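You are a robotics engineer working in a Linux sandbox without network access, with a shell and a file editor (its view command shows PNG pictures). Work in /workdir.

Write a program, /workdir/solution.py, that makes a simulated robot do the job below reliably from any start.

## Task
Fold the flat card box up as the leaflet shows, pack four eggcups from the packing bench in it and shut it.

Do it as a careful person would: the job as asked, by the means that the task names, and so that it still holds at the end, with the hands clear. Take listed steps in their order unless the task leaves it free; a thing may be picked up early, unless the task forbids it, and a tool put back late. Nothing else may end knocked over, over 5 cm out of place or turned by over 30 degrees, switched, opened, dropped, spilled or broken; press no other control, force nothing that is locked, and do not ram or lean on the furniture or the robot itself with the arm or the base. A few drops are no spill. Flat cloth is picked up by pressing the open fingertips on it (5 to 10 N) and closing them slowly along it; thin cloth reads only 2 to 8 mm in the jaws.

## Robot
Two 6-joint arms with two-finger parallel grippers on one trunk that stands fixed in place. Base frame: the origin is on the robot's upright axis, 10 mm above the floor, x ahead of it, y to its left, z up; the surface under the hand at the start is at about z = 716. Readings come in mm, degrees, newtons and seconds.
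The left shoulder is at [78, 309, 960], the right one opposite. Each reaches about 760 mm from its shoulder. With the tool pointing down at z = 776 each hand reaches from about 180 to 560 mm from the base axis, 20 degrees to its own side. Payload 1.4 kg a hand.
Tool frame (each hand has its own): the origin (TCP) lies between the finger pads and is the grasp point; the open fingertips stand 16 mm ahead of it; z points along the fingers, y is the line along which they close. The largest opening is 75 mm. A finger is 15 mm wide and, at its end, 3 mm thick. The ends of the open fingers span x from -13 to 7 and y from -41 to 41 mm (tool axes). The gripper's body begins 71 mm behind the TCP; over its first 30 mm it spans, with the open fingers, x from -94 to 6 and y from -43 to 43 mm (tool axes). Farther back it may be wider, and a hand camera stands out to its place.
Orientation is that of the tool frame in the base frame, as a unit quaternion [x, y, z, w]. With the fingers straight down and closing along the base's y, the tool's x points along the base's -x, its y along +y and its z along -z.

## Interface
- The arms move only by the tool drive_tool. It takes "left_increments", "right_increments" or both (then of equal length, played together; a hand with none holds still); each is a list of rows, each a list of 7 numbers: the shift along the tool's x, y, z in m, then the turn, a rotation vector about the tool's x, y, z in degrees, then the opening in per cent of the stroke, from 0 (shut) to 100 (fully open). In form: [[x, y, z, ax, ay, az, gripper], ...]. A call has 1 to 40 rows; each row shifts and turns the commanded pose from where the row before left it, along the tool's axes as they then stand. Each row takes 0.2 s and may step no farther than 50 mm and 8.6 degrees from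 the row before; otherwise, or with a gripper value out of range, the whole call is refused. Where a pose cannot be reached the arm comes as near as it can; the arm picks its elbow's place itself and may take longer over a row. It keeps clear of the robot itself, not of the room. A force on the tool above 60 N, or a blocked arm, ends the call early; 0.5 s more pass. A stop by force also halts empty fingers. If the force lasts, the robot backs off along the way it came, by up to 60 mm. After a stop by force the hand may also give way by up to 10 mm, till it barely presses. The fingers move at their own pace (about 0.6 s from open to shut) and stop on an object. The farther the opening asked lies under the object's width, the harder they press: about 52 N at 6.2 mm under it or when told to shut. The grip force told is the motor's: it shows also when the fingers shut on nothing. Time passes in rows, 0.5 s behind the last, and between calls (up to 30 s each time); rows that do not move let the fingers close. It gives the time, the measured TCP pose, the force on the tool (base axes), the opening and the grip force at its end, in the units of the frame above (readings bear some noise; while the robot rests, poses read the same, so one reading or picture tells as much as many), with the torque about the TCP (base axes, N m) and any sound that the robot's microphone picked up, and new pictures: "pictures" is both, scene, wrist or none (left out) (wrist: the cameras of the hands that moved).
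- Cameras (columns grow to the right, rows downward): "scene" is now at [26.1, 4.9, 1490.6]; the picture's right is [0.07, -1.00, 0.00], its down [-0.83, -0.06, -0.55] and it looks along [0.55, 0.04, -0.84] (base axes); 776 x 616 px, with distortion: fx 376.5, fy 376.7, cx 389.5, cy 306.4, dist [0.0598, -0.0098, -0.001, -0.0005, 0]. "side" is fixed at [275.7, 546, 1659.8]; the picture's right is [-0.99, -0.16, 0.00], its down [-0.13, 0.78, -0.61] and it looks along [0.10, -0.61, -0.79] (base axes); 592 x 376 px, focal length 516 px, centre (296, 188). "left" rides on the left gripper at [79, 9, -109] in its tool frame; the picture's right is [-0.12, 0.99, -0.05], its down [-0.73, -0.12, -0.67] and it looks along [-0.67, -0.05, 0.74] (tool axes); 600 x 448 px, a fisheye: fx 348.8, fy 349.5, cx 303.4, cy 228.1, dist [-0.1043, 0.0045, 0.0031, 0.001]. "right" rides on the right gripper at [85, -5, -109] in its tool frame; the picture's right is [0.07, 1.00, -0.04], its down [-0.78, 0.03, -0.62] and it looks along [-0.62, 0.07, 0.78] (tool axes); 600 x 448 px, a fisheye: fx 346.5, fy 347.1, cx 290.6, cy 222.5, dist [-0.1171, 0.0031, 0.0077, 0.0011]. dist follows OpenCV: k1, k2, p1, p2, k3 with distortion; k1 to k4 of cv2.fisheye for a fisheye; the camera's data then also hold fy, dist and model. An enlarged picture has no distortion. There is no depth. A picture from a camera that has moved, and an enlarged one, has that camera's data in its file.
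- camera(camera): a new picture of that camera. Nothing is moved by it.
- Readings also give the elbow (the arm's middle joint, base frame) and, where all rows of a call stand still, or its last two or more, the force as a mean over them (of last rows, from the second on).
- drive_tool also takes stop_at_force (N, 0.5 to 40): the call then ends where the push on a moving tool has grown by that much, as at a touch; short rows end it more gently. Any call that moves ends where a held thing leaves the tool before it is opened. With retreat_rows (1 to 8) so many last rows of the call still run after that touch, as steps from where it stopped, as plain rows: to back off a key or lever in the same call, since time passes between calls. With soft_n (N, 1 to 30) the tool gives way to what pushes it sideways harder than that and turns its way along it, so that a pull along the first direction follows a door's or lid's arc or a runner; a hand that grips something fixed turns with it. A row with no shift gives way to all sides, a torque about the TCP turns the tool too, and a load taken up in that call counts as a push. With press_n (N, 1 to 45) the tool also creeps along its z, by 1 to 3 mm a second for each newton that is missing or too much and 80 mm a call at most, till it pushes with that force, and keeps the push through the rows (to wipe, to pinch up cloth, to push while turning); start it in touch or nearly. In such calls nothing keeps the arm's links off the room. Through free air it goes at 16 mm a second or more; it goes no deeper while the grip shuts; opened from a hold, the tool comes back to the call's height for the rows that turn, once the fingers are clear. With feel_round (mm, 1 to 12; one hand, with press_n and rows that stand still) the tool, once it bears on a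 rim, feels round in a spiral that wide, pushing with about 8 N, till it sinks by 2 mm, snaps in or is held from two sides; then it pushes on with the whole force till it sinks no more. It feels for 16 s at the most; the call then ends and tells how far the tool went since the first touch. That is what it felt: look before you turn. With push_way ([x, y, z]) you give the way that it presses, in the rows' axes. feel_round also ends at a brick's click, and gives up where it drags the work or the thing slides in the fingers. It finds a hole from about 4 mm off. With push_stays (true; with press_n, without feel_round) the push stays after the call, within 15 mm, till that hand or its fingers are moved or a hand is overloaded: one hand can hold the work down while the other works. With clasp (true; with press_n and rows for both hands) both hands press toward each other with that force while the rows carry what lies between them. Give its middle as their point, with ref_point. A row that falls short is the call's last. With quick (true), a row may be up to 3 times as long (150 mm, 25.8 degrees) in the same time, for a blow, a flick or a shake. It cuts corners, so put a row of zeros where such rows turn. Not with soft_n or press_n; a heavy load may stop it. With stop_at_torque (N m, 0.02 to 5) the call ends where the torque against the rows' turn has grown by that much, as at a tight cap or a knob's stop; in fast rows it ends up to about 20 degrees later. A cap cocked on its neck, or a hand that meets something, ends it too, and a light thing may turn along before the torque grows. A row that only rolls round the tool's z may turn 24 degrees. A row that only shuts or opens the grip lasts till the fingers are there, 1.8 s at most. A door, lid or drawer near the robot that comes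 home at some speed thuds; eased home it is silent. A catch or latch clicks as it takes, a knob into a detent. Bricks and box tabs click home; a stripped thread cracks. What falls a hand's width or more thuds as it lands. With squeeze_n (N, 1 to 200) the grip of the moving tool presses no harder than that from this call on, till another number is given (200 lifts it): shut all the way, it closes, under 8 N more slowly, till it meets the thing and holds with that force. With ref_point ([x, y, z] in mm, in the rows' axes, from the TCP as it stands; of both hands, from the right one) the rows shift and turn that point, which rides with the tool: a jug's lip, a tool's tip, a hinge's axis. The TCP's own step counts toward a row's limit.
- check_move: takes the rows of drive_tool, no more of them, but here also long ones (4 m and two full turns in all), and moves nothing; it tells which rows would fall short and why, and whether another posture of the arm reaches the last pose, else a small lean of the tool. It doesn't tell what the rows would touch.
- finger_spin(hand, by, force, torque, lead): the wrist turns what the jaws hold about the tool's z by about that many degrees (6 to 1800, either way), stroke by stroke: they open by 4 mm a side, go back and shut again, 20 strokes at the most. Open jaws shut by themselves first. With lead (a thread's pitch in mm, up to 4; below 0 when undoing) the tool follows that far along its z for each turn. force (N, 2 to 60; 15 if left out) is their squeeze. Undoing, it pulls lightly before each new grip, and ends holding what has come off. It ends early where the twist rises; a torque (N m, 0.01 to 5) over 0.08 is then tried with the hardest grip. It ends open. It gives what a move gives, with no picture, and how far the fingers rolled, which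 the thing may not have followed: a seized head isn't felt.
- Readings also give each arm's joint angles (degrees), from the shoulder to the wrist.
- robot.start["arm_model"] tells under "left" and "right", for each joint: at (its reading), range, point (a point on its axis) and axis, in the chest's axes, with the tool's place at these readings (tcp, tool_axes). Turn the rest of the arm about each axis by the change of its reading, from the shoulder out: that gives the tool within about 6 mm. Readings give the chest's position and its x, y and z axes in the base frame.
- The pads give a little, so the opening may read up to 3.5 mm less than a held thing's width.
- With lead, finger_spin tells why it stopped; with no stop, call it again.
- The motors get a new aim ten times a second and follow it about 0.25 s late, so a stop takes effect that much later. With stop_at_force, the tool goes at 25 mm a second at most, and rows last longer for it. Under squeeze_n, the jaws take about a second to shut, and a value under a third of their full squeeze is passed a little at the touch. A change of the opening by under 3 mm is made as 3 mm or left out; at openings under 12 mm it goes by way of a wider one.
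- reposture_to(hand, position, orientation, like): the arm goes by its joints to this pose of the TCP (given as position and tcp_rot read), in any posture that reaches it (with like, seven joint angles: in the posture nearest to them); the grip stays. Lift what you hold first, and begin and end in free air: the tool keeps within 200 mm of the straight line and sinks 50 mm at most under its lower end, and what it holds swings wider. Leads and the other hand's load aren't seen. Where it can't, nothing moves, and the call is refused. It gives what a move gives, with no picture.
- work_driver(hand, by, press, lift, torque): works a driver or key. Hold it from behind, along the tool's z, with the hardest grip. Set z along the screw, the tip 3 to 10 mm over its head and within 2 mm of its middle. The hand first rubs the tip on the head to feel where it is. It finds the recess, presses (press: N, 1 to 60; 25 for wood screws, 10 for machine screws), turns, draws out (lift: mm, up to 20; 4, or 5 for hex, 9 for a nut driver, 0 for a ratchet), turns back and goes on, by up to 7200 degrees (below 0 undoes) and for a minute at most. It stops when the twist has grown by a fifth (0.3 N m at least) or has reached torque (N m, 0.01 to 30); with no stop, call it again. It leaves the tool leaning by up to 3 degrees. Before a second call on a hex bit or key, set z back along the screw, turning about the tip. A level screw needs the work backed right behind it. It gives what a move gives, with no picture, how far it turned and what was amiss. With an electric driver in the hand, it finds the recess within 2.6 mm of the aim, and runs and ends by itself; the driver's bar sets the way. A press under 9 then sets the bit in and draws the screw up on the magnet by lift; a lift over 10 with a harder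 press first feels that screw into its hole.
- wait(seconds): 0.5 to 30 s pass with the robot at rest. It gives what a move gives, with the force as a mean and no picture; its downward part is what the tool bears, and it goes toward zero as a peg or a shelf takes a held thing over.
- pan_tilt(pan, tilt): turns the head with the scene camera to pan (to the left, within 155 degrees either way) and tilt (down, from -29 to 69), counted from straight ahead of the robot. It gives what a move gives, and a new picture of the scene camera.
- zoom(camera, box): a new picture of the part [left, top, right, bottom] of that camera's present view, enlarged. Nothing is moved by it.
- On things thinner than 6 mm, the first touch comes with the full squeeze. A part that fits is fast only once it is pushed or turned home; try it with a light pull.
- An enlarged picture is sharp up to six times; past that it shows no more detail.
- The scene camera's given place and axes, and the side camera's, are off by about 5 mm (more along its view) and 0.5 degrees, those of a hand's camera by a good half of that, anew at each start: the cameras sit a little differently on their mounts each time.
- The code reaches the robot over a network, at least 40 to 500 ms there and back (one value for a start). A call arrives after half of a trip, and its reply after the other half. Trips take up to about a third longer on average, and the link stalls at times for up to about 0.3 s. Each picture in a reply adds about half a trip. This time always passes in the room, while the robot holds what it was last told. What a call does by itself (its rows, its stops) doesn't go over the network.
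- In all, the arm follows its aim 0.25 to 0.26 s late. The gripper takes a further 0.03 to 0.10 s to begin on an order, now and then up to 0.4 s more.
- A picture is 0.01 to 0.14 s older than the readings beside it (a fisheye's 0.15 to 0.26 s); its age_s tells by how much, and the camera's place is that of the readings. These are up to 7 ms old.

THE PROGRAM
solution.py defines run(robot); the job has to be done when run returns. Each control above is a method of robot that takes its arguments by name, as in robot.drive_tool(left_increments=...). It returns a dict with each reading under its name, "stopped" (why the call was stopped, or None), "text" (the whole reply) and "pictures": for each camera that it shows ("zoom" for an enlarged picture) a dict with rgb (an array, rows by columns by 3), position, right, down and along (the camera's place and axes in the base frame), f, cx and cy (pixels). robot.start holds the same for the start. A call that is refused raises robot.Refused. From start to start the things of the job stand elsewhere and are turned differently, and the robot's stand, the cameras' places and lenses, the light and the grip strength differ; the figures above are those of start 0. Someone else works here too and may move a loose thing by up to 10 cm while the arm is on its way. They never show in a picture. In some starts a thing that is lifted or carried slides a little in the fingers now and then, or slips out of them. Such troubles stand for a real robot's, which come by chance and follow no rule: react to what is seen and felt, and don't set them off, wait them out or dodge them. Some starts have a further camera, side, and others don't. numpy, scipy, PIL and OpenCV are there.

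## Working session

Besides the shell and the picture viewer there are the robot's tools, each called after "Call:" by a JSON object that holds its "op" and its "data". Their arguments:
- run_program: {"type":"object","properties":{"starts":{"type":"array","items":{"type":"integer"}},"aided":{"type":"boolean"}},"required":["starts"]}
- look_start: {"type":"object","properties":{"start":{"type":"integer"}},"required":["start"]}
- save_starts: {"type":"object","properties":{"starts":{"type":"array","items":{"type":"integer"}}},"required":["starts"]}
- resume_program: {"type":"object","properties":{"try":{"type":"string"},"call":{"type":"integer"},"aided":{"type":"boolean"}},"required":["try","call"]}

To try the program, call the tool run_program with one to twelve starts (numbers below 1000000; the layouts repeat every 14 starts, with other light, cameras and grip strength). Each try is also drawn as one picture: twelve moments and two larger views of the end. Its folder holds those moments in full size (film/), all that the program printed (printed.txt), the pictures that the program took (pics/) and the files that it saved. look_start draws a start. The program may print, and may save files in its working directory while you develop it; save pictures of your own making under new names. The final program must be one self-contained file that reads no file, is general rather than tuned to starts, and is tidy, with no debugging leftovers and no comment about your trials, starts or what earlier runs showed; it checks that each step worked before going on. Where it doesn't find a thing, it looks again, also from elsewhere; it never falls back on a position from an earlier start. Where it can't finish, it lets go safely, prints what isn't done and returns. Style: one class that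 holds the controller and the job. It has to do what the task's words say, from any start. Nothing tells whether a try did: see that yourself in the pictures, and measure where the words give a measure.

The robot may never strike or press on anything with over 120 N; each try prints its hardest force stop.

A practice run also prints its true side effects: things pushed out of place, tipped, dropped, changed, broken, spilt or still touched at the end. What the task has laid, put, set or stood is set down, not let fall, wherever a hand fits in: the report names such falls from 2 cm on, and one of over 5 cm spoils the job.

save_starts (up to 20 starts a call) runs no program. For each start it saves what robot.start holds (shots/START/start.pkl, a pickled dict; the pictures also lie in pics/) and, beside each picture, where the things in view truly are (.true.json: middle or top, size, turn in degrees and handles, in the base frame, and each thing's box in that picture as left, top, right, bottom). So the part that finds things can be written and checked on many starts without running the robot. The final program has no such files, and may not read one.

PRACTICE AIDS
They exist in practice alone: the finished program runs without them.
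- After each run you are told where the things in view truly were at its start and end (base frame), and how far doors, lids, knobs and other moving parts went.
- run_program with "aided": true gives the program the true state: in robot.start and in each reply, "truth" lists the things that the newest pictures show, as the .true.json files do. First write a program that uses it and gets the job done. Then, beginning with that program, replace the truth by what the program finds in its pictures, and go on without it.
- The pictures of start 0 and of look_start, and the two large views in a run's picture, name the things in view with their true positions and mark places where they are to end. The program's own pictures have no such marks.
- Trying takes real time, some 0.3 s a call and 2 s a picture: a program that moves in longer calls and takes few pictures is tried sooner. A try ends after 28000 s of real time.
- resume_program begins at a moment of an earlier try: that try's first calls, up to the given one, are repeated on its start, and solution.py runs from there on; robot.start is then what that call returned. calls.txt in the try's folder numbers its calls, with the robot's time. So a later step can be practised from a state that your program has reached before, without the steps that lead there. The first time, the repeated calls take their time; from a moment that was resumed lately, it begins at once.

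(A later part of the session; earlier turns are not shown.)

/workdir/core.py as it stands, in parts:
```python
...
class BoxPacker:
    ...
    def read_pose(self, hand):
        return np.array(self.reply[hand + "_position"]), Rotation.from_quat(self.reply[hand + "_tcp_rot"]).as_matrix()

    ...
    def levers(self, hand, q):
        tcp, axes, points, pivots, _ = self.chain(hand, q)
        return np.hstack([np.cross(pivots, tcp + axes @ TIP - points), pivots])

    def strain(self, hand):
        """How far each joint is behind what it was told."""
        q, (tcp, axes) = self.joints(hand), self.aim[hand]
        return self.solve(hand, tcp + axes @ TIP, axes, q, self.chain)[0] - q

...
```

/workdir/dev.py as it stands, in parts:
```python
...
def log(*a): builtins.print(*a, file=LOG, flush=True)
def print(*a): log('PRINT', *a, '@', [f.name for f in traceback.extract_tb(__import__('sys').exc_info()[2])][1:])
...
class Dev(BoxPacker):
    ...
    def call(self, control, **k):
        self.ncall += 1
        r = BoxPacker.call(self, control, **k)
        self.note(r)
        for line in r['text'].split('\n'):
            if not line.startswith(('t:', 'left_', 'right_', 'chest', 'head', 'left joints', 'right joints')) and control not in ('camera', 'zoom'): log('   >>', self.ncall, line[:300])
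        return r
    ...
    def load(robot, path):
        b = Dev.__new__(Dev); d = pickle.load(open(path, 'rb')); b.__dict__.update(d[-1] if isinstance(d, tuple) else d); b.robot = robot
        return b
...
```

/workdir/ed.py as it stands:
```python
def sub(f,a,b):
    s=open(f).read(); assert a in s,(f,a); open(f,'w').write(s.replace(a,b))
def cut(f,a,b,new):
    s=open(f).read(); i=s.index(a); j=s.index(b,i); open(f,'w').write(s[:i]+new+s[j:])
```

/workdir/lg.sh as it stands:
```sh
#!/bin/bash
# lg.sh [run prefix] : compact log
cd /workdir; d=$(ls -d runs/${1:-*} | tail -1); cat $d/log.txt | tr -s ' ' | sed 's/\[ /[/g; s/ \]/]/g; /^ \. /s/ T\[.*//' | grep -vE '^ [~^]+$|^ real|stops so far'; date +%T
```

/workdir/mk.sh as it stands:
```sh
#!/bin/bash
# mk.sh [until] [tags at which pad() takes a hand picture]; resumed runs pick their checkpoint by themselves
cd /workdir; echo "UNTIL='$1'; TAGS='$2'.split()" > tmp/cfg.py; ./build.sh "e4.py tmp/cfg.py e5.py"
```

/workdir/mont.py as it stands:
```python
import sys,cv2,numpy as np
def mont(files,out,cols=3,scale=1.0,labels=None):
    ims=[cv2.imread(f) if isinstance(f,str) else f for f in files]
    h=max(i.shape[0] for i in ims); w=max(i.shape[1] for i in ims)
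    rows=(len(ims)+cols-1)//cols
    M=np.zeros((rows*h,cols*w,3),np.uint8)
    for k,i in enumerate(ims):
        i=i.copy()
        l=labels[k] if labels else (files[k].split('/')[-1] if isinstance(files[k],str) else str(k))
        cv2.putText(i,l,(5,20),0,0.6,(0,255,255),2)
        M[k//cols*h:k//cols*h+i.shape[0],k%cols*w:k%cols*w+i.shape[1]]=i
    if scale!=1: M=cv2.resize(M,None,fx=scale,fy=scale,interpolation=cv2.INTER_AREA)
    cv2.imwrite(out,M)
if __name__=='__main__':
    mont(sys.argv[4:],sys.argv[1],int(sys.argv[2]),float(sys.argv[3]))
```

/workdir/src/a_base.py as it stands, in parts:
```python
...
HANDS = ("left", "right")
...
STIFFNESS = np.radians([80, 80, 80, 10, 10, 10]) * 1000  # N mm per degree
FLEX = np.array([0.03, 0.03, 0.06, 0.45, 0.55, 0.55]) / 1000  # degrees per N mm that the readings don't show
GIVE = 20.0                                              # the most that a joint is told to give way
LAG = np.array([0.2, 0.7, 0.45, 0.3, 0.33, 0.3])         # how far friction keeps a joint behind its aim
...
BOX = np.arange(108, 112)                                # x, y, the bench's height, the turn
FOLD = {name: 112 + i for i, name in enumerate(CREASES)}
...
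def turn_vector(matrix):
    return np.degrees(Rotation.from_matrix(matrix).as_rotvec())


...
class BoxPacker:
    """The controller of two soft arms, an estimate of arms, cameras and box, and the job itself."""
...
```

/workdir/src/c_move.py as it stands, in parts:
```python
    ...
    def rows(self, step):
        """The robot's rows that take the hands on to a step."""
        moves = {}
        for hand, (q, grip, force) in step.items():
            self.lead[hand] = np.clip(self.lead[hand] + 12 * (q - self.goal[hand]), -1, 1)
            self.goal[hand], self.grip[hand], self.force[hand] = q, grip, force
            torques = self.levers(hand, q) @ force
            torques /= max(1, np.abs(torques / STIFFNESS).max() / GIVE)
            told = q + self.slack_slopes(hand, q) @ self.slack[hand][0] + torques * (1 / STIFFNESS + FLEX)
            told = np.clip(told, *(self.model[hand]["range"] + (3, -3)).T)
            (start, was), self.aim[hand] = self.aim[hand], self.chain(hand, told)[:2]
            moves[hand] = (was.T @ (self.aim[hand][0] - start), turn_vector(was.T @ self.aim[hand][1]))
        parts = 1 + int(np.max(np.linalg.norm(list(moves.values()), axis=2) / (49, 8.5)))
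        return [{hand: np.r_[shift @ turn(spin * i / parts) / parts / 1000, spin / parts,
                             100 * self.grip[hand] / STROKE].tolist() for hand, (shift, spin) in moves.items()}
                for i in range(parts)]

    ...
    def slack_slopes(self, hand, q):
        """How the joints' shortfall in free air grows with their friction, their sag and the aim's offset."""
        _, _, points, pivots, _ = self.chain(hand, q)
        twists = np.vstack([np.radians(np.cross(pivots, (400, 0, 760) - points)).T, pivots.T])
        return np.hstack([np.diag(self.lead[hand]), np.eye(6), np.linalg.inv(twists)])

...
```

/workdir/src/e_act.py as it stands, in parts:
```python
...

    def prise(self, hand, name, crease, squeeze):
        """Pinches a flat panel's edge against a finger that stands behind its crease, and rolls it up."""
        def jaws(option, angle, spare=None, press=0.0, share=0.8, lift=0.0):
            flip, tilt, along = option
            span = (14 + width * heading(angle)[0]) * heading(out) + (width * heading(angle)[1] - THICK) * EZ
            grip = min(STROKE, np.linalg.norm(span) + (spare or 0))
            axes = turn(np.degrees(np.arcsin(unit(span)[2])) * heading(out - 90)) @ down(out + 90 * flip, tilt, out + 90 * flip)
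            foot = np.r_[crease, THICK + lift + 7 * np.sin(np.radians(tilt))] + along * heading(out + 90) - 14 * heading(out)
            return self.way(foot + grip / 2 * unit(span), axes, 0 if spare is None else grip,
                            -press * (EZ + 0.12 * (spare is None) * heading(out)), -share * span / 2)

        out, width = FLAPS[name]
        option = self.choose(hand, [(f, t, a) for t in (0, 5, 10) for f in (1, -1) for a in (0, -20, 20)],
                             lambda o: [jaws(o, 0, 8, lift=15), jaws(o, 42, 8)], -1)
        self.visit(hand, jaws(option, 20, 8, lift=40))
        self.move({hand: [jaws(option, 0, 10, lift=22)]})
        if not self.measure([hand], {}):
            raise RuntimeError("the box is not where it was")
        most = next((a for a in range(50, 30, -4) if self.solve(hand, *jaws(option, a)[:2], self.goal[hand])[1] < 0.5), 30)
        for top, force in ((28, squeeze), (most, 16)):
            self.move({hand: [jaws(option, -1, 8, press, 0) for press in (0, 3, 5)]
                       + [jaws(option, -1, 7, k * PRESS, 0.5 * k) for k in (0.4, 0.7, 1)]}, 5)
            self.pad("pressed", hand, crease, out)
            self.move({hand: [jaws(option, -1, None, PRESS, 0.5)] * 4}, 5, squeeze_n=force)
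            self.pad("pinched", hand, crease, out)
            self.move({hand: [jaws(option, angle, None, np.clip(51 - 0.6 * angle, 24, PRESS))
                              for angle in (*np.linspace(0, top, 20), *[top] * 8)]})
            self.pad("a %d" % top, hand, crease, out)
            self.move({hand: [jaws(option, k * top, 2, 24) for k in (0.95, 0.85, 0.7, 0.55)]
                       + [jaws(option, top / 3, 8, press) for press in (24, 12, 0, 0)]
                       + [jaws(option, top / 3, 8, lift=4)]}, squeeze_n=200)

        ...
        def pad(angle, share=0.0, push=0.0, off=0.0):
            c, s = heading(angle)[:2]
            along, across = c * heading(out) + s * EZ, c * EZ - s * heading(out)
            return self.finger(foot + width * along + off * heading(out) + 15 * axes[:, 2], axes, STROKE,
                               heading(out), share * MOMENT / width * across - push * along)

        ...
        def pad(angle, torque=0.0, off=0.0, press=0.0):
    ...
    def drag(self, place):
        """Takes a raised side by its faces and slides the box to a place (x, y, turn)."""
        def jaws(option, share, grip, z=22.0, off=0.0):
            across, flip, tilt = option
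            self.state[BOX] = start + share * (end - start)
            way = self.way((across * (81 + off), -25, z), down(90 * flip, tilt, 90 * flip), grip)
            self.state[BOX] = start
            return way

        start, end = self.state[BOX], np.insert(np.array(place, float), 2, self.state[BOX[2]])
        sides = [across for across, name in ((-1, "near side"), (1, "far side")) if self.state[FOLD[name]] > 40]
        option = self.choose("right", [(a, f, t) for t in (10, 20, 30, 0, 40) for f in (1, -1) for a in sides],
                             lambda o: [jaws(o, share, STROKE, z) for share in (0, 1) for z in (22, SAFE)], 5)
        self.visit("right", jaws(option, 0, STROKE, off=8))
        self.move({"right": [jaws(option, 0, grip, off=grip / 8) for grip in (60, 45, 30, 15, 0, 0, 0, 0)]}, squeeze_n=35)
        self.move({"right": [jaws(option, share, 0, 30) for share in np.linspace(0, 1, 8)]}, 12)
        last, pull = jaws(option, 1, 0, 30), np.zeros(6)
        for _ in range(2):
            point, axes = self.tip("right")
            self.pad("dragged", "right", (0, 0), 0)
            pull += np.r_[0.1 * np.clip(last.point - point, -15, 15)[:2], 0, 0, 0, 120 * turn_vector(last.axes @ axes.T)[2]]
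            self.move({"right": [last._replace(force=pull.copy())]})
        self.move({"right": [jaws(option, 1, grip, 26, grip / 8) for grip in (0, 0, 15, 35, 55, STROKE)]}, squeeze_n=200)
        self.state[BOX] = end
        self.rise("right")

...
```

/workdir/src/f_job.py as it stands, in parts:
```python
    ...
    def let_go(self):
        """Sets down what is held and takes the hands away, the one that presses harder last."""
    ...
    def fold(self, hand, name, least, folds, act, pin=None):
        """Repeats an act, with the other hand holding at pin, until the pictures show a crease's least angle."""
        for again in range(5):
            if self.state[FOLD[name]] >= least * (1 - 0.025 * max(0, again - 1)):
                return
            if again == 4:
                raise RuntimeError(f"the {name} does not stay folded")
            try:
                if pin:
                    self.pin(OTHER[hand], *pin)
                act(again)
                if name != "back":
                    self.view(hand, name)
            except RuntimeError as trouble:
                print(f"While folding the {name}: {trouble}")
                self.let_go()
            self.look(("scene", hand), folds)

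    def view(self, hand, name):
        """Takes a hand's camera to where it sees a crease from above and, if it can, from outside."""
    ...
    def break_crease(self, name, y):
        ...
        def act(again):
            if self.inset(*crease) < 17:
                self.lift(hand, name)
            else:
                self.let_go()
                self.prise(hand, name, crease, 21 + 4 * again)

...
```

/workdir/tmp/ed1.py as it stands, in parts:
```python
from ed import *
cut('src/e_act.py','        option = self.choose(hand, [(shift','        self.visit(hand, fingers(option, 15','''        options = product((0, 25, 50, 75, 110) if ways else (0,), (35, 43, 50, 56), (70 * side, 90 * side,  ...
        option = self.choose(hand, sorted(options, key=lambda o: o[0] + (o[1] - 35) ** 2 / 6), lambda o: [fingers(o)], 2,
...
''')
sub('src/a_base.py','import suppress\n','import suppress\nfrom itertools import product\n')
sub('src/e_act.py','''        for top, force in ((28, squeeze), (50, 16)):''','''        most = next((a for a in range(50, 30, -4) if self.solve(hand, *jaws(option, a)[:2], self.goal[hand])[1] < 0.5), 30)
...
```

```bash
cd /workdir && ./lg.sh 066_start13 | cut -c1-160 | head -60; python3 mont.py tmp/a.png 4 0.7 $(ls runs/066_start13/p*_right.jpg | sed -n 2,5p)
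```

```text
from 065_start13/ck_get_ready.pkl
73 LOOK r114/114 [483.7 -179.8 9.9] err [-3.3 3.8 -0.2] 
 . 76 pressed u 60.7 v -0 z -5.3 Fu 1.3 Fv 0.4 Fz -34.4 g 71.0 0
 . 78 pinched u 58.2 v -1 z -5.1 Fu -3.1 Fv 0.6 Fz -34.2 g 70.9 17
 . 79 a 28 u -13.4 v -2 z 3.0 Fu -4.5 Fv 1.0 Fz -31.7 g 0.0 0
 . 82 pressed u 60.5 v -1 z -4.4 Fu 1.1 Fv 0.7 Fz -32.9 g 70.7 0
 . 84 pinched u 54.6 v -3 z -3.7 Fu -3.3 Fv 1.2 Fz -31.6 g 63.1 16
 . 85 a 46 u 39.1 v -1 z 37.7 Fu -3.1 Fv 0.3 Fz -23.8 g 58.2 12
88 LOOK s157/167 r191/196 [481.2 -180.3 10.] err [-3.8 3.9 -0.1] NS=19(20) 
92 LOOK s332/341 [481.1 -180.4 10.] err [-3.9 3.6 -0.] 
 >> 96 stopped in row 9 (left hand): the arm was blocked; the commanded pose is now the measured one
PRINT While folding the near side: a move was cut short: stopped in row 9 (left hand): the arm was blocked; the commanded pose is now the measured one @ ['<lamb
98 LOOK s333/341 r92/95 [480.4 -180.2 10.1] err [-3.6 3.8 0.1] NS=20() 
101 LOOK s331/341 [480.3 -180.3 10.1] err [-3.7 3.7 0.1] 
 >> 105 stopped in row 9 (left hand): the arm was blocked; the commanded pose is now the measured one
PRINT While folding the near side: a move was cut short: stopped in row 9 (left hand): the arm was blocked; the commanded pose is now the measured one @ ['<lamb
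107 LOOK s333/341 r88/92 [479. -179.3 10.3] err [-4. 3.7 0.3] NS=20() 
110 LOOK s333/341 [479.1 -179.3 10.3] err [-3.9 3.7 0.3] 
 >> 114 stopped in row 9 (left hand): the arm was blocked; the commanded pose is now the measured one
PRINT While folding the near side: a move was cut short: stopped in row 9 (left hand): the arm was blocked; the commanded pose is now the measured one @ ['<lamb
116 LOOK s334/341 r87/90 [477.5 -178.4 10.5] err [-3.5 3.6 -0.5] NS=20() 
119 LOOK s335/341 [477.5 -178.4 10.5] err [-3.5 3.6 -0.5] 
 >> 123 stopped in row 9 (left hand): the arm was blocked; the commanded pose is now the measured one
PRINT While folding the near side: a move was cut short: stopped in row 9 (left hand): the arm was blocked; the commanded pose is now the measured one @ ['<lamb
125 LOOK s334/341 r87/89 [476.3 -177.9 10.6] err [-2.7 3.1 -0.4] NS=20() 
PRINT While trying to slide the blank between the hands: the near side does not stay folded @ ['fetch_blank', 'fold']
128 LOOK s333/341 [476.3 -177.9 10.6] err [-2.7 3.1 -0.4] 
 >> 132 stopped in row 9 (left hand): the arm was blocked; the commanded pose is now the measured one
PRINT While folding the near side: a move was cut short: stopped in row 9 (left hand): the arm was blocked; the commanded pose is now the measured one @ ['<lamb
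134 LOOK s330/341 r87/89 [475.3 -177.6 10.7] err [-2.7 3.4 -0.3] NS=20() 
137 LOOK s333/341 [475.2 -177.6 10.8] err [-2.8 3.4 -0.2] 
 >> 141 stopped in row 9 (left hand): the arm was blocked; the commanded pose is now the measured one
PRINT While folding the near side: a move was cut short: stopped in row 9 (left hand): the arm was blocked; the commanded pose is now the measured one @ ['<lamb
143 LOOK s332/341 r87/89 [473.9 -177. 10.9] err [-3.1 3. -0.1] NS=20() 
146 LOOK s333/341 [473.9 -177. 10.9] err [-3.1 3. -0.1] 
 >> 150 stopped in row 9 (left hand): the arm was blocked; the commanded pose is now the measured one
PRINT While folding the near side: a move was cut short: stopped in row 9 (left hand): the arm was blocked; the commanded pose is now the measured one @ ['<lamb
152 LOOK s331/341 r87/89 [472.7 -176.3 11.1] err [-3.3 3.7 0.1] NS=20() 
155 LOOK s332/341 [472.7 -176.3 11.1] err [-3.3 3.7 0.1] 
 >> 159 stopped in row 9 (left hand): the arm was blocked; the commanded pose is now the measured one
PRINT While folding the near side: a move was cut short: stopped in row 9 (left hand): the arm was blocked; the commanded pose is now the measured one @ ['<lamb
161 LOOK s332/341 r87/88 [471.4 -175.6 11.2] err [-2.6 3.4 0.2] NS=20() 
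PRINT While trying to slide the blank between the hands: the near side does not stay folded @ ['fetch_blank', 'fold']
164 LOOK s332/341 [471.4 -175.7 11.2] err [-2.6 3.3 0.2] 
 >> 168 stopped in row 9 (left hand): the arm was blocked; the commanded pose is now the measured one
PRINT While folding the near side: a move was cut short: stopped in row 9 (left hand): the arm was blocked; the commanded pose is now the measured one @ ['<lamb
170 LOOK s333/341 r85/87 [469.5 -175.2 11.5] err [-2.5 2.8 -0.5] NS=20() 
173 LOOK s333/341 [469.5 -175.2 11.5] err [-2.5 2.8 -0.5] 
177 LOOK s251/257 [469.6 -175.3 11.5] err [-2.6 3.1 -0.2] 
 . 181 torque 145 u 0.3 v 11 z 42.1 Fu -4.9 Fv 0.1 Fz -3.4 g 50.3 2
 . 182 torque 184 u -11.2 v 12 z 40.5 Fu -4.6 Fv 0.2 Fz -3.0 g 50.3 1
 . 183 bent u -15.7 v 12 z 38.8 Fu -3.9 Fv 0.7 Fz -1.5 g 50.3 2
 >> 184 stopped in row 13 (left hand): the arm was blocked; the commanded pose is now the measured one
PRINT While folding the near side: a move was cut short: stopped in row 13 (left hand): the arm was blocked; the commanded pose is now the measured one @ ['<lam
188 LOOK s292/327 r82/86 [468.2 -174.3 11.8] err [-2.8 2.7 -0.2] NS=59() 
190 drag [398. -5. 0.]
 . 194 dragged u -115.4 v 164 z 30.8 Fu -0.3 Fv 0.4 Fz -1.0 g 2.3 35
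 . 195 dragged u -116.1 v 165 z 30.9 Fu -0.4 Fv 0.4 Fz -1.4 g 2.3 35
199 LOOK s291/329 [409.2 -6.7 -0.9] err [-2.8 1.3 0.1] NS=59() 
200 drag [398. -5. 0.]
```

View /workdir/tmp/a.png

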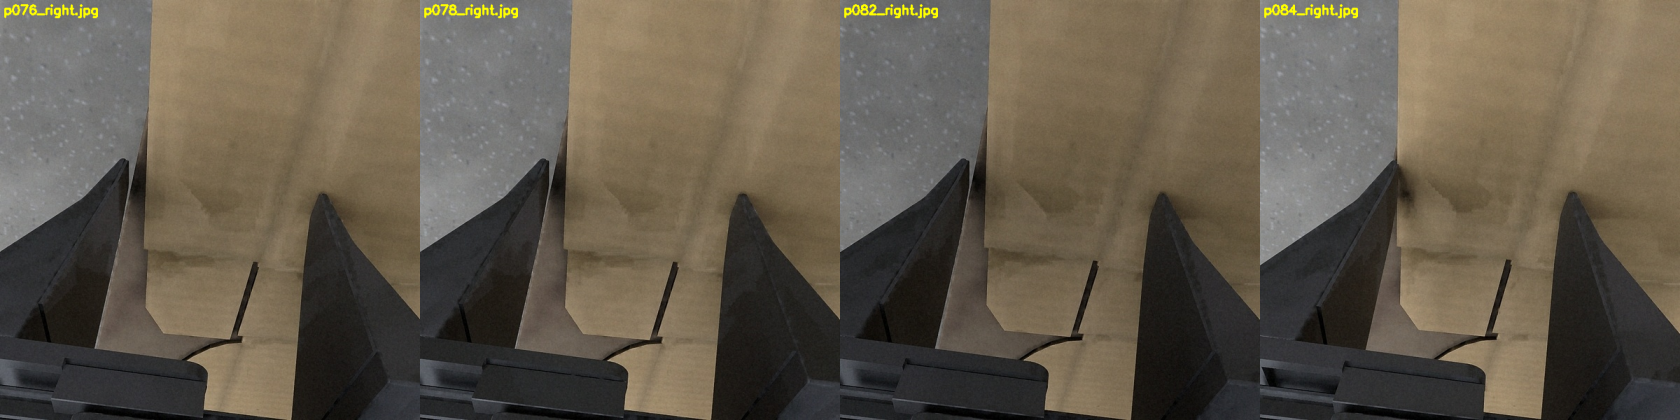

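```bash
cd /workdir && cat > tmp/q.py <<'E'
from v1 import *
seen=set(); R=[]
for f in sorted(glob.glob('runs/0[56]*/m*.pkl')):
    b=BoxPacker.__new__(BoxPacker); b.__dict__.update(pickle.load(open(f,'rb'))[2])
    for h in HANDS:
        if b.force[h][2]<-10:
            p,A=b.read_pose(h); d=np.linalg.norm(b.aim[h][0]-p); a=np.linalg.norm(turn_vector(b.aim[h][1]@A.T))
            k=(f[5:16],round(d/4))
            if k not in seen: seen.add(k); R.append((d,a,f[5:-4],h[0],b.strain(h),np.array(b.reply[h+'_contact_force'])))
for r in sorted(R,key=lambda r:-r[0])[:14]: print('%.0f %.1f'%r[:2],*r[2:])
E
./py tmp/q.py; grep -h "stopped in" runs/0[0-5]*/log.txt runs/06[0-4]*/log.txt | sed 's/.*stopped in row [0-9]* //' | sort | uniq -c | sort -rn | head
```

```text
218 38.5 065_start5/m102 l [-0.3  9.4  5.7 22.5  3.5 -4. ] [ 1.8 -4.4 22.2]
209 34.2 065_start4/m548 l [-0.2 12.   4.7 16.5  9.  -3.4] [-0.4  0.7 27.6]
207 32.4 066_start13/m177 l [-0.3  9.8  6.  16.3  7.3 -4. ] [ 4.5 -3.5 23. ]
188 29.6 058_start4/m417 l [ 0.1 10.6  4.5 13.1  9.7 -3.6] [ 0.8 -0.5 25.1]
186 33.1 065_start4/m122 l [ 0.4  9.5  5.1 16.9 12.5 -4. ] [-2.8  2.3 28.8]
186 28.7 058_start4/m407 l [-0.2 10.4  5.  12.2  8.3 -3.1] [ 0.   0.9 26.1]
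186 33.1 065_start4/m102 l [ 0.3  9.7  4.6 17.1 12.2 -4.2] [ 0.8 -1.2 27.5]
177 28.5 065_start4/m591 l [ 0.6 10.2  4.9 12.2  9.1 -2.6] [ 0.8 -1.5 29. ]
172 31.8 065_start4/m525 l [-0.3  9.4  4.2 17.7  5.4 -2.1] [-1.6  1.5 32.2]
162 27.1 065_start4/m618 l [ 0.1  9.2  4.8 11.9  9.2 -2.8] [-1.1 -0.4 26.2]
152 25.8 065_start4/m647 l [ 0.4  9.2  4.1 11.1  9.8 -3. ] [ 1.6 -1.7 25. ]
145 27.4 065_start4/m415 l [ 0.   8.9  2.9 12.3 14.9 -4.4] [-0.2 -0.4 25.7]
139 24.6 064_start4/m445 l [ 0.2  7.7  4.1 11.4  9.3 -2.8] [-1.9  2.5 26.2]
137 24.5 064_start4/m366 l [ 0.1  7.8  3.9 11.3  9.5 -2.9] [-1.8  0.3 25.4]
      3 (right hand): the held thing left the tool; the commanded pose is now the measured one
      3 (left hand): the held thing left the tool; the commanded pose is now the measured one
      2 (right hand): the force on the tool passed its limit at 60 N (the readings are from after the stop); the commanded pose is now the measured one
      2 (right hand): the arm was blocked (arm near the robot's body); the commanded pose is now the measured one
      2 (left hand): the arm was blocked; the commanded pose is now the measured one
      2 (left hand): the arm was blocked (hand on something outside); the commanded pose is now the measured one
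```

```bash
cd /workdir && cat > tmp/p.py <<'E'
from ed import *
sub('src/a_base.py','''GIVE = 20.0                                              # the most that a joint is told to give way''',
'''GIVE = (22.0, 183.0)                                     # the most that a joint and the tool are made to give way''')
sub('src/c_move.py','''            torques = self.levers(hand, q) @ force
            torques /= max(1, np.abs(torques / STIFFNESS).max() / GIVE)
            told = q + self.slack_slopes(hand, q) @ self.slack[hand][0] + torques * (1 / STIFFNESS + FLEX)
''','''            levers = self.levers(hand, q)
            give = levers @ force / STIFFNESS
            give /= max(1, np.abs(give).max() / GIVE[0], np.linalg.norm(np.radians(give) @ levers[:, :3]) / GIVE[1])
            told = q + self.slack_slopes(hand, q) @ self.slack[hand][0] + give * (1 + FLEX * STIFFNESS)
''')
sub('src/e_act.py','def prise(self, hand, name, crease, squeeze):','def prise(self, hand, name, crease, again):')
sub('src/e_act.py','for a in (0, -20, 20)],','for a in np.roll((0, -25, 25), again)],')
sub('src/e_act.py','((28, squeeze), (most, 16))','((28, 21 + 3 * again), (most, 16))')
sub('src/f_job.py','self.prise(hand, name, crease, 21 + 4 * again)','self.prise(hand, name, crease, again)')
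sub('src/f_job.py','''                act(again)
                if name != "back":
                    self.view(hand, name)
            except RuntimeError as trouble:
                print(f"While folding the {name}: {trouble}")
                self.let_go()
''','''                act(again)
            except RuntimeError as trouble:
                print(f"While folding the {name}: {trouble}")
                self.let_go()
            if name != "back":
                self.view(hand, name)
''')
sub('feas.py','if d>21','if d>30')
E
./py tmp/p.py; ./mk.sh; (./py a19.py 0 > tmp/o0 & ./py a19.py 1 > tmp/o1; wait; cat tmp/o0 tmp/o1 | tr '\n' ';'); ./py feas.py 398,-5,0 370,-5,0; ./lg.sh 066_start13 | cut -c1-160 | tail -8
```

```text
0;2 prise:1j;4;6;8;10;12;1;3;5;7;9;11;13;398.0 -5.0 0.0
370.0 -5.0 0.0
 . 195 dragged u -116.1 v 165 z 30.9 Fu -0.4 Fv 0.4 Fz -1.4 g 2.3 35
199 LOOK s291/329 [409.2 -6.7 -0.9] err [-2.8 1.3 0.1] NS=59() 
200 drag [398. -5. 0.]
 . 204 dragged u -85.2 v -31 z 28.0 Fu -0.8 Fv -0.1 Fz 0.8 g 2.2 40
 . 205 dragged u -88.1 v -31 z 27.8 Fu -1.0 Fv -0.3 Fz 1.0 g 2.2 40
209 LOOK s291/329 [408.6 -6.1 -1.1] err [-3.4 1.9 -0.1] NS=60() 
== checkpoint fetch_blank call 210 t 531.8 T[412 -8 732 -1 t0] NS=60.4?
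23:56:06
```

```bash
cd /workdir && cat > tmp/p.py <<'E'
from ed import *
f='src/e_act.py'
sub(f,'''            self.state[BOX] = start + share * (end - start)
            way = self.way((across * (81 + off), -25, z)''','''            self.state[BOX] = start + share * (end - start)
            off += 0.4 * share * (93 - sides[across])                    # a side that leans springs the box back
            way = self.way((across * (81 + off), -25, z)''')
sub(f,'''        sides = [across for across, name in ((-1, "near side"), (1, "far side")) if self.state[FOLD[name]] > 40]
''','''        sides = {-1: self.state[FOLD["near side"]], 1: self.state[FOLD["far side"]]}
''')
sub(f,'for f in (1, -1) for a in sides],','for f in (1, -1) for a in sides\n                                       if sides[a] >= min(40, max(sides.values()))],')
sub(f,'''            self.pad("dragged", "right", (0, 0), 0)
''','')
sub(f,'''            self.pad("pressed", hand, crease, out)
''','')
sub('dev.py',"line.startswith(('t:',","line.startswith(('stops so far', 't:',")
E
./py tmp/p.py; ./mk.sh; ./py feas.py 398,-5,0; cat > sum.sh <<'E'
#!/bin/bash
# sum.sh NNN : checkpoints reached and troubles of each start of a run
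cd /workdir; for d in runs/$1_*; do echo "## $d: $(grep -o 'checkpoint [a-z_]* call [0-9]*' $d/log.txt | awk '{printf "%s %s, ", substr($2,1,9), $4}')"; grep -E 'PRINT|GAVE|Error|heard' $d/log.txt | sed 's/; the commanded pose is now the measured one//; s/a move was cut short: //; s/PRINT While//' | cut -c1-170 | uniq -c | tr -s ' ' | head -${2:-4}; done
E
```

```text
398.0 -5.0 0.0
```

Call:
{"op": "run_program", "data": {"starts": [1,4,5,7,10,13], "aided": true}}

```text
start 1: the program ran to its end; ended at 879 s after 363 calls; force stops 0; side effects: none; picture: runs/067_start1/film.png
truly, at the start (base frame, mm): flat card box middle [502.0, -292.0, 727.0], turned 178.0 degrees; eggcup middle [479.0, 212.0, 742.0], turned 57.0 degrees; flat card box inside top [502.0, -293.0, 729.0], turned 178.0 degrees; eggcup middle [606.0, 88.0, 742.0], turned -120.0 degrees; eggcup middle [367.0, 42.0, 742.0], turned 15.0 degrees; eggcup middle [595.0, -27.0, 742.0], turned 171.0 degrees; flat card box right front ear middle [399.0, -175.0, 727.0], turned to -0.0 degrees (shut 90.0, open 0.0); flat card box right side middle [395.0, -288.0, 727.0], turned to -0.0 degrees (shut 90.0, open 0.0); flat card box front wall middle [506.0, -179.0, 727.0], turned to -0.0 degrees (shut 90.0, open 0.0); flat card box wall top middle [507.0, -151.0, 727.0], turned to -0.0 degrees (shut 90.0, open 0.0); flat card box inner wall middle [508.0, -122.0, 727.0], turned to -0.0 degrees (shut 90.0, open 0.0); flat card box right back ear middle [391.0, -399.0, 727.0], turned to 0.0 degrees (shut 90.0, open 0.0); paperweight middle [333.0, 810.0, 772.0], turned 12.0 degrees; flat card box back wall middle [498.0, -404.0, 727.0], turned to -0.0 degrees (shut 90.0, open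 0.0); folded green t-shirt middle [283.0, 816.0, 755.0]; flat card box left front ear middle [613.0, -183.0, 727.0], turned to -0.0 degrees (shut 90.0, open 0.0)
truly, at the end (base frame, mm): flat card box middle [383.0, -19.0, 727.0], turned 178.0 degrees; eggcup middle [598.0, 296.0, 742.0], turned -160.0 degrees; flat card box inside top [383.0, -20.0, 729.0], turned 178.0 degrees; eggcup middle [595.0, 217.0, 742.0], turned 57.0 degrees; eggcup middle [648.0, 366.0, 742.0], turned 62.0 degrees; eggcup middle [606.0, 88.0, 742.0], turned -120.0 degrees; folded green t-shirt middle [283.0, 816.0, 755.0]; paperweight middle [333.0, 810.0, 772.0], turned 12.0 degrees; folded green t-shirt middle [291.0, 812.0, 735.0]; flat card box lid flap middle [371.0, -340.0, 727.0], turned to 0.0 degrees (shut 90.0, open 0.0); flat card box right lid wing middle [278.0, -237.0, 727.0], turned to 0.0 degrees (shut 90.0, open 0.0)
truly, parts that move: flat card box right front ear turns from 90 (shut) to 0 (open) degrees: -0 at the start, -0 to -0 on the way, -0 at the end; flat card box right side turns from 90 (shut) to 0 (open) degrees: -0 at the start, -0 to 93 on the way, 48.9 at the end; flat card box front wall turns from 90 (shut) to 0 (open) degrees: -0 at the start, -0.2 to 1.1 on the way, 0.2 at the end; flat card box wall top turns from 90 (shut) to 0 (open) degrees: -0 at the start, -0.3 to 4.6 on the way, -0.3 at the end; flat card box inner wall turns from 90 (shut) to 0 (open) degrees: -0 at the start, -0 to 50.5 on the way, 21.8 at the end; flat card box right back ear turns from 90 (shut) to 0 (open) degrees: 0 at the start, 0 to 0 on the way, 0 at the end; flat card box back wall turns from 90 (shut) to 0 (open) degrees: -0 at the start, -1.1 to 0.2 on the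 way, 0 at the end; flat card box left front ear turns from 90 (shut) to 0 (open) degrees: -0 at the start, -0 to 1.4 on the way, 0.4 at the end

start 4: the program ran to its end; ended at 1711 s after 685 calls; force stops 0; side effects: none; picture: runs/067_start4/film.png
truly, at the start (base frame, mm): flat card box middle [351.0, -161.0, 718.0], turned 171.0 degrees; eggcup middle [532.0, 34.0, 735.0], turned -174.0 degrees; flat card box inside top [351.0, -163.0, 720.0], turned 171.0 degrees; eggcup middle [316.0, 134.0, 735.0], turned 69.0 degrees; eggcup middle [448.0, 103.0, 735.0], turned 138.0 degrees; eggcup middle [262.0, 31.0, 735.0], turned -32.0 degrees; flat card box right side middle [245.0, -144.0, 718.0], turned to -0.0 degrees (shut 90.0, open 0.0); flat card box inner wall middle [377.0, 7.0, 718.0], turned to -0.0 degrees (shut 90.0, open 0.0); flat card box wall top middle [373.0, -22.0, 718.0], turned to -0.0 degrees (shut 90.0, open 0.0); flat card box right back ear middle [228.0, -255.0, 718.0], turned to 0.0 degrees (shut 90.0, open 0.0); flat card box back wall middle [334.0, -272.0, 718.0], turned to -0.0 degrees (shut 90.0, open 0.0); flat card box right front ear middle [263.0, -33.0, 718.0], turned to -0.0 degrees (shut 90.0, open 0.0); flat card box front wall middle [369.0, -50.0, 718.0], turned to -0.0 degrees (shut 90.0, open 0.0); flat card box left side middle [457.0, -178.0, 718.0], turned to -0.0 degrees (shut 90.0, open 0.0); flat card box left back ear middle [440.0, -288.0, 718.0], turned to 0.0 degrees (shut 90.0, open 0.0); flat card box left front ear middle [474.0, -66.0, 718.0], turned to -0.0 degrees (shut 90.0, open 0.0)
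truly, at the end (base frame, mm): flat card box middle [394.0, 15.0, 718.0], turned -180.0 degrees; eggcup middle [400.0, 365.0, 735.0], turned -128.0 degrees; flat card box inside top [394.0, 13.0, 720.0], turned -180.0 degrees; eggcup middle [321.0, 369.0, 735.0], turned -177.0 degrees; eggcup middle [589.0, 301.0, 735.0], turned 98.0 degrees; eggcup middle [590.0, 224.0, 735.0], turned 12.0 degrees; paperweight middle [307.0, 731.0, 763.0], turned -19.0 degrees; folded green t-shirt middle [267.0, 758.0, 746.0]; folded green t-shirt middle [271.0, 751.0, 726.0]; flat card box lid flap middle [395.0, -293.0, 738.0], turned to 68.5 degrees (shut 90.0, open 0.0); saucer middle [519.0, 743.0, 729.0], turned -32.0 degrees; flat card box right lid wing middle [300.0, -208.0, 726.0], turned to 23.1 degrees (shut 90.0, open 0.0)
truly, parts that move: flat card box right side turns from 90 (shut) to 0 (open) degrees: -0 at the start, -0 to 158 on the way, 89.7 at the end; flat card box inner wall turns from 90 (shut) to 0 (open) degrees: -0 at the start, -0 to 126.3 on the way, 86.7 at the end; flat card box wall top turns from 90 (shut) to 0 (open) degrees: -0 at the start, -0.5 to 93.9 on the way, 92.5 at the end; flat card box right back ear turns from 90 (shut) to 0 (open) degrees: 0 at the start, -69 to 148.4 on the way, 85.7 at the end; flat card box back wall turns from 90 (shut) to 0 (open) degrees: -0 at the start, -0.7 to 0.2 on the way, -0 at the end; flat card box right front ear turns from 90 (shut) to 0 (open) degrees: -0 at the start, -69 to 148.3 on the way, 89.6 at the end; flat card box front wall turns from 90 (shut) to 0 (open) degrees: -0 at the start, -0.1 to 90.6 on the way, 89.5 at the end; flat card box left side turns from 90 (shut) to 0 (open) degrees: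 -0 at the start, -0 to 144 on the way, 89.6 at the end

start 5: the program ran to its end; ended at 1377 s after 530 calls; force stops 1, the hardest at 79 N; side effects: none; picture: runs/067_start5/film.png
truly, at the start (base frame, mm): flat card box middle [358.0, -174.0, 717.0], turned -148.0 degrees; eggcup middle [311.0, 59.0, 733.0], turned -15.0 degrees; flat card box inside top [359.0, -175.0, 718.0], turned -148.0 degrees; eggcup middle [422.0, 51.0, 733.0], turned 126.0 degrees; eggcup middle [281.0, 148.0, 733.0], turned 67.0 degrees; eggcup middle [370.0, 160.0, 733.0], turned -125.0 degrees; flat card box front wall middle [299.0, -78.0, 717.0], turned to -0.0 degrees (shut 90.0, open 0.0); flat card box wall top middle [284.0, -53.0, 717.0], turned to -0.0 degrees (shut 90.0, open 0.0); flat card box inner wall middle [269.0, -29.0, 717.0], turned to -0.0 degrees (shut 90.0, open 0.0); flat card box left front ear middle [390.0, -22.0, 717.0], turned to -0.0 degrees (shut 90.0, open 0.0); flat card box right front ear middle [208.0, -134.0, 717.0], turned to -0.0 degrees (shut 90.0, open 0.0); flat card box left side middle [449.0, -117.0, 717.0], turned to -0.0 degrees (shut 90.0, open 0.0); flat card box right side middle [267.0, -230.0, 717.0], turned to 0.0 degrees (shut 90.0, open 0.0); flat card box back wall middle [417.0, -269.0, 717.0], turned to -0.0 degrees (shut 90.0, open 0.0); flat card box left back ear middle [508.0, -212.0, 717.0], turned to 0.0 degrees (shut 90.0, open 0.0); flat card box right back ear middle [326.0, -325.0, 717.0], turned to 0.0 degrees (shut 90.0, open 0.0)
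truly, at the end (base frame, mm): flat card box middle [376.0, 6.0, 717.0], turned 177.0 degrees; eggcup middle [412.0, 357.0, 733.0], turned 171.0 degrees; flat card box inside top [376.0, 5.0, 718.0], turned 177.0 degrees; eggcup middle [490.0, 358.0, 733.0], turned -80.0 degrees; eggcup middle [568.0, 355.0, 733.0], turned 29.0 degrees; eggcup middle [580.0, 275.0, 733.0], turned 137.0 degrees; folded green t-shirt middle [143.0, 785.0, 745.0]; folded green t-shirt middle [151.0, 783.0, 725.0]; saucer middle [427.0, 740.0, 728.0], turned 53.0 degrees; flat card box lid flap middle [359.0, -302.0, 736.0], turned to 65.6 degrees (shut 90.0, open 0.0); flat card box right lid wing middle [267.0, -210.0, 717.0], turned to 0.0 degrees (shut 90.0, open 0.0)
truly, parts that move: flat card box front wall turns from 90 (shut) to 0 (open) degrees: -0 at the start, -0.2 to 0.2 on the way, 0 at the end; flat card box wall top turns from 90 (shut) to 0 (open) degrees: -0 at the start, -0 to 66.4 on the way, 26.5 at the end; flat card box inner wall turns from 90 (shut) to 0 (open) degrees: -0 at the start, -0 to 104.7 on the way, 60.5 at the end; flat card box left front ear turns from 90 (shut) to 0 (open) degrees: -0 at the start, -0 to 0.4 on the way, 0.2 at the end; flat card box right front ear turns from 90 (shut) to 0 (open) degrees: -0 at the start, -0 to -0 on the way, 0 at the end; flat card box left side turns from 90 (shut) to 0 (open) degrees: -0 at the start, -0 to 50.3 on the way, 22.9 at the end; flat card box right side turns from 90 (shut) to 0 (open) degrees: 0 at the start, 0 to 100.6 on the way, 52 at the end; flat card box back wall turns from 90 (shut) to 0 (open) degrees: -0 at the start, -0.7 to 0.2 on the way, -0 at the end

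start 7: the program ran to its end; ended at 1570 s after 647 calls; force stops 0; side effects: none; picture: runs/067_start7/film.png
truly, at the start (base frame, mm): flat card box middle [410.0, -264.0, 732.0], turned -178.0 degrees; eggcup middle [476.0, -15.0, 748.0], turned 152.0 degrees; flat card box inside top [410.0, -265.0, 733.0], turned -178.0 degrees; eggcup middle [283.0, -34.0, 748.0], turned 6.0 degrees; eggcup middle [377.0, 135.0, 748.0], turned 31.0 degrees; eggcup middle [589.0, 118.0, 748.0], turned -136.0 degrees; flat card box right front ear middle [299.0, -156.0, 732.0], turned to -0.0 degrees (shut 90.0, open 0.0); flat card box right side middle [303.0, -268.0, 732.0], turned to -0.0 degrees (shut 90.0, open 0.0); flat card box front wall middle [405.0, -151.0, 732.0], turned to -0.0 degrees (shut 90.0, open 0.0); flat card box wall top middle [404.0, -122.0, 732.0], turned to -0.0 degrees (shut 90.0, open 0.0); flat card box inner wall middle [403.0, -94.0, 732.0], turned to -0.0 degrees (shut 90.0, open 0.0); flat card box right back ear middle [308.0, -380.0, 732.0], turned to 0.0 degrees (shut 90.0, open 0.0); flat card box back wall middle [415.0, -376.0, 732.0], turned to -0.0 degrees (shut 90.0, open 0.0); flat card box left front ear middle [512.0, -147.0, 732.0], turned to -0.0 degrees (shut 90.0, open 0.0); flat card box left side middle [517.0, -259.0, 732.0], turned to -0.0 degrees (shut 90.0, open 0.0); flat card box left back ear middle [522.0, -371.0, 732.0], turned to 0.0 degrees (shut 90.0, open 0.0)
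truly, at the end (base frame, mm): flat card box middle [324.0, 151.0, 732.0], turned -141.0 degrees; eggcup middle [598.0, 297.0, 748.0], turned -178.0 degrees; flat card box inside top [325.0, 150.0, 733.0], turned -141.0 degrees; eggcup middle [600.0, 219.0, 748.0], turned 45.0 degrees; eggcup middle [667.0, 268.0, 748.0], turned 65.0 degrees; eggcup middle [589.0, 118.0, 748.0], turned -136.0 degrees; paperweight middle [295.0, 743.0, 777.0], turned 3.0 degrees; folded green t-shirt middle [248.0, 757.0, 759.0]; folded green t-shirt middle [254.0, 752.0, 740.0]; flat card box left front ear middle [311.0, 249.0, 757.0], turned to 89.6 degrees (shut 90.0, open 0.0); flat card box wall top middle [271.0, 216.0, 783.0], turned to 87.9 degrees (shut 90.0, open 0.0); flat card box front wall middle [269.0, 218.0, 757.0], turned to 89.4 degrees (shut 90.0, open 0.0); flat card box inner wall middle [273.0, 213.0, 758.0], turned to 91.3 degrees (shut 90.0, open 0.0); flat card box right front ear middle [230.0, 182.0, 758.0], turned to 89.6 degrees (shut 90.0, open 0.0)
truly, parts that move: flat card box right front ear turns from 90 (shut) to 0 (open) degrees: -0 at the start, -28 to 147.4 on the way, 89.6 at the end; flat card box right side turns from 90 (shut) to 0 (open) degrees: -0 at the start, -0 to 146.8 on the way, 89.2 at the end; flat card box front wall turns from 90 (shut) to 0 (open) degrees: -0 at the start, -0.1 to 90.6 on the way, 89.4 at the end; flat card box wall top turns from 90 (shut) to 0 (open) degrees: -0 at the start, -0.1 to 88.8 on the way, 87.9 at the end; flat card box inner wall turns from 90 (shut) to 0 (open) degrees: -0 at the start, -0 to 128.3 on the way, 91.3 at the end; flat card box right back ear turns from 90 (shut) to 0 (open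) degrees: 0 at the start, -28 to 146.9 on the way, 84.4 at the end; flat card box back wall turns from 90 (shut) to 0 (open) degrees: -0 at the start, -1 to 90.5 on the way, 8.4 at the end; flat card box left front ear turns from 90 (shut) to 0 (open) degrees: -0 at the start, -22.2 to 145.2 on the way, 89.6 at the end

start 10: the program ran to its end; ended at 1415 s after 569 calls; force stops 0; side effects: none; picture: runs/067_start10/film.png
truly, at the start (base frame, mm): flat card box middle [518.0, -193.0, 729.0], turned 147.0 degrees; eggcup middle [341.0, 7.0, 745.0], turned -51.0 degrees; flat card box inside top [517.0, -194.0, 730.0], turned 147.0 degrees; eggcup middle [386.0, 183.0, 745.0], turned 73.0 degrees; eggcup middle [398.0, 111.0, 745.0], turned -124.0 degrees; eggcup middle [501.0, 56.0, 745.0], turned 161.0 degrees; flat card box right back ear middle [368.0, -230.0, 729.0], turned to 0.0 degrees (shut 90.0, open 0.0); flat card box right side middle [428.0, -135.0, 729.0], turned to -0.0 degrees (shut 90.0, open 0.0); flat card box right lid wing middle [317.0, -329.0, 729.0], turned to 0.0 degrees (shut 90.0, open 0.0); flat card box back wall middle [458.0, -288.0, 729.0], turned to -0.0 degrees (shut 90.0, open 0.0); flat card box lid middle [400.0, -378.0, 729.0], turned to 0.0 degrees (shut 90.0, open 0.0); flat card box right front ear middle [488.0, -40.0, 729.0], turned to -0.0 degrees (shut 90.0, open 0.0); flat card box left back ear middle [548.0, -345.0, 729.0], turned to 0.0 degrees (shut 90.0, open 0.0); flat card box front wall middle [578.0, -98.0, 729.0], turned to -0.0 degrees (shut 90.0, open 0.0); flat card box lid flap middle [345.0, -464.0, 729.0], turned to 0.0 degrees (shut 90.0, open 0.0); flat card box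 left side middle [609.0, -250.0, 729.0], turned to -0.0 degrees (shut 90.0, open 0.0)
truly, at the end (base frame, mm): flat card box middle [406.0, 59.0, 729.0], turned 168.0 degrees; eggcup middle [431.0, 349.0, 745.0], turned -154.0 degrees; flat card box inside top [406.0, 57.0, 730.0], turned 168.0 degrees; eggcup middle [506.0, 346.0, 745.0], turned -81.0 degrees; eggcup middle [572.0, 351.0, 745.0], turned 88.0 degrees; eggcup middle [603.0, 277.0, 745.0], turned -6.0 degrees; paperweight middle [323.0, 753.0, 774.0], turned 21.0 degrees; folded green t-shirt middle [274.0, 749.0, 757.0]; folded green t-shirt middle [282.0, 746.0, 737.0]; flat card box lid flap middle [339.0, -252.0, 740.0], turned to 32.3 degrees (shut 90.0, open 0.0)
truly, parts that move: flat card box right back ear turns from 90 (shut) to 0 (open) degrees: 0 at the start, -29.1 to 145.1 on the way, 83.6 at the end; flat card box right side turns from 90 (shut) to 0 (open) degrees: -0 at the start, -0 to 147.1 on the way, 87.9 at the end; flat card box right lid wing turns from 90 (shut) to 0 (open) degrees: 0 at the start, 0 to 53.5 on the way, 25 at the end; flat card box back wall turns from 90 (shut) to 0 (open) degrees: -0 at the start, -1.6 to 0.3 on the way, -0 at the end; flat card box lid turns from 90 (shut) to 0 (open) degrees: 0 at the start, -0.3 to 0.1 on the way, -0 at the end; flat card box right front ear turns from 90 (shut) to 0 (open) degrees: -0 at the start, -29.2 to 147.8 on the way, 87.8 at the end; flat card box left back ear turns from 90 (shut) to 0 (open) degrees: 0 at the start, -48.3 to 141.9 on the way, 81.7 at the end; flat card box front wall turns from 90 (shut) to 0 (open) degrees: -0 at the start, -0.1 to 90.6 on the way, 52.2 at the end

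start 13: the program ran to its end; ended at 1528 s after 530 calls; force stops 0; side effects: cup box hangs over the edge; picture: runs/067_start13/film.png
truly, at the start (base frame, mm): flat card box middle [487.0, -184.0, 732.0], turned -170.0 degrees; eggcup middle [511.0, 118.0, 747.0], turned 149.0 degrees; flat card box inside top [487.0, -185.0, 733.0], turned -170.0 degrees; eggcup middle [407.0, 168.0, 747.0], turned 98.0 degrees; eggcup middle [422.0, 57.0, 747.0], turned 38.0 degrees; eggcup middle [669.0, 100.0, 747.0], turned -159.0 degrees; flat card box right front ear middle [362.0, -92.0, 732.0], turned to -0.0 degrees (shut 90.0, open 0.0); flat card box right side middle [381.0, -203.0, 732.0], turned to 0.0 degrees (shut 90.0, open 0.0); flat card box front wall middle [467.0, -73.0, 732.0], turned to -0.0 degrees (shut 90.0, open 0.0); flat card box wall top middle [462.0, -45.0, 732.0], turned to -0.0 degrees (shut 90.0, open 0.0); flat card box inner wall middle [457.0, -17.0, 732.0], turned to -0.0 degrees (shut 90.0, open 0.0); flat card box right back ear middle [401.0, -313.0, 732.0], turned to 0.0 degrees (shut 90.0, open 0.0); flat card box left front ear middle [572.0, -54.0, 732.0], turned to -0.0 degrees (shut 90.0, open 0.0); flat card box back wall middle [507.0, -294.0, 732.0], turned to -0.0 degrees (shut 90.0, open 0.0); flat card box left side middle [592.0, -165.0, 732.0], turned to -0.0 degrees (shut 90.0, open 0.0); flat card box right lid wing middle [431.0, -420.0, 732.0], turned to 0.0 degrees (shut 90.0, open 0.0)
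truly, at the end (base frame, mm): flat card box middle [401.0, -16.0, 732.0], turned 177.0 degrees; eggcup middle [603.0, 299.0, 747.0], turned 164.0 degrees; flat card box inside top [401.0, -18.0, 733.0], turned 177.0 degrees; eggcup middle [602.0, 221.0, 747.0], turned 52.0 degrees; eggcup middle [605.0, 142.0, 747.0], turned 98.0 degrees; eggcup middle [669.0, 100.0, 747.0], turned -159.0 degrees; paperweight middle [418.0, 745.0, 776.0], turned -36.0 degrees; folded green t-shirt middle [389.0, 785.0, 760.0]; folded green t-shirt middle [391.0, 776.0, 740.0]; flat card box lid flap middle [384.0, -335.0, 741.0], turned to 25.9 degrees (shut 90.0, open 0.0); flat card box right lid wing middle [294.0, -234.0, 739.0], turned to 21.3 degrees (shut 90.0, open 0.0)
truly, parts that move: flat card box right front ear turns from 90 (shut) to 0 (open) degrees: -0 at the start, -27.9 to 147.9 on the way, 86.3 at the end; flat card box right side turns from 90 (shut) to 0 (open) degrees: 0 at the start, 0 to 146.8 on the way, 84.7 at the end; flat card box front wall turns from 90 (shut) to 0 (open) degrees: -0 at the start, -0.1 to 0.4 on the way, 0 at the end; flat card box wall top turns from 90 (shut) to 0 (open) degrees: -0 at the start, -0.2 to 13 on the way, 0.9 at the end; flat card box inner wall turns from 90 (shut) to 0 (open) degrees: -0 at the start, -0.5 to 104.8 on the way, 53.3 at the end; flat card box right back ear turns from 90 (shut) to 0 (open) degrees: 0 at the start, -27.9 to 147.1 on the way, 85.1 at the end; flat card box left front ear turns from 90 (shut) to 0 (open) degrees: -0 at the start, -72 to 144.9 on the way, 84.1 at the end; flat card box back wall turns from 90 (shut) to 0 (open) degrees: -0 at the start, -0.8 to 0.2 on the way, -0 at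 the end
```

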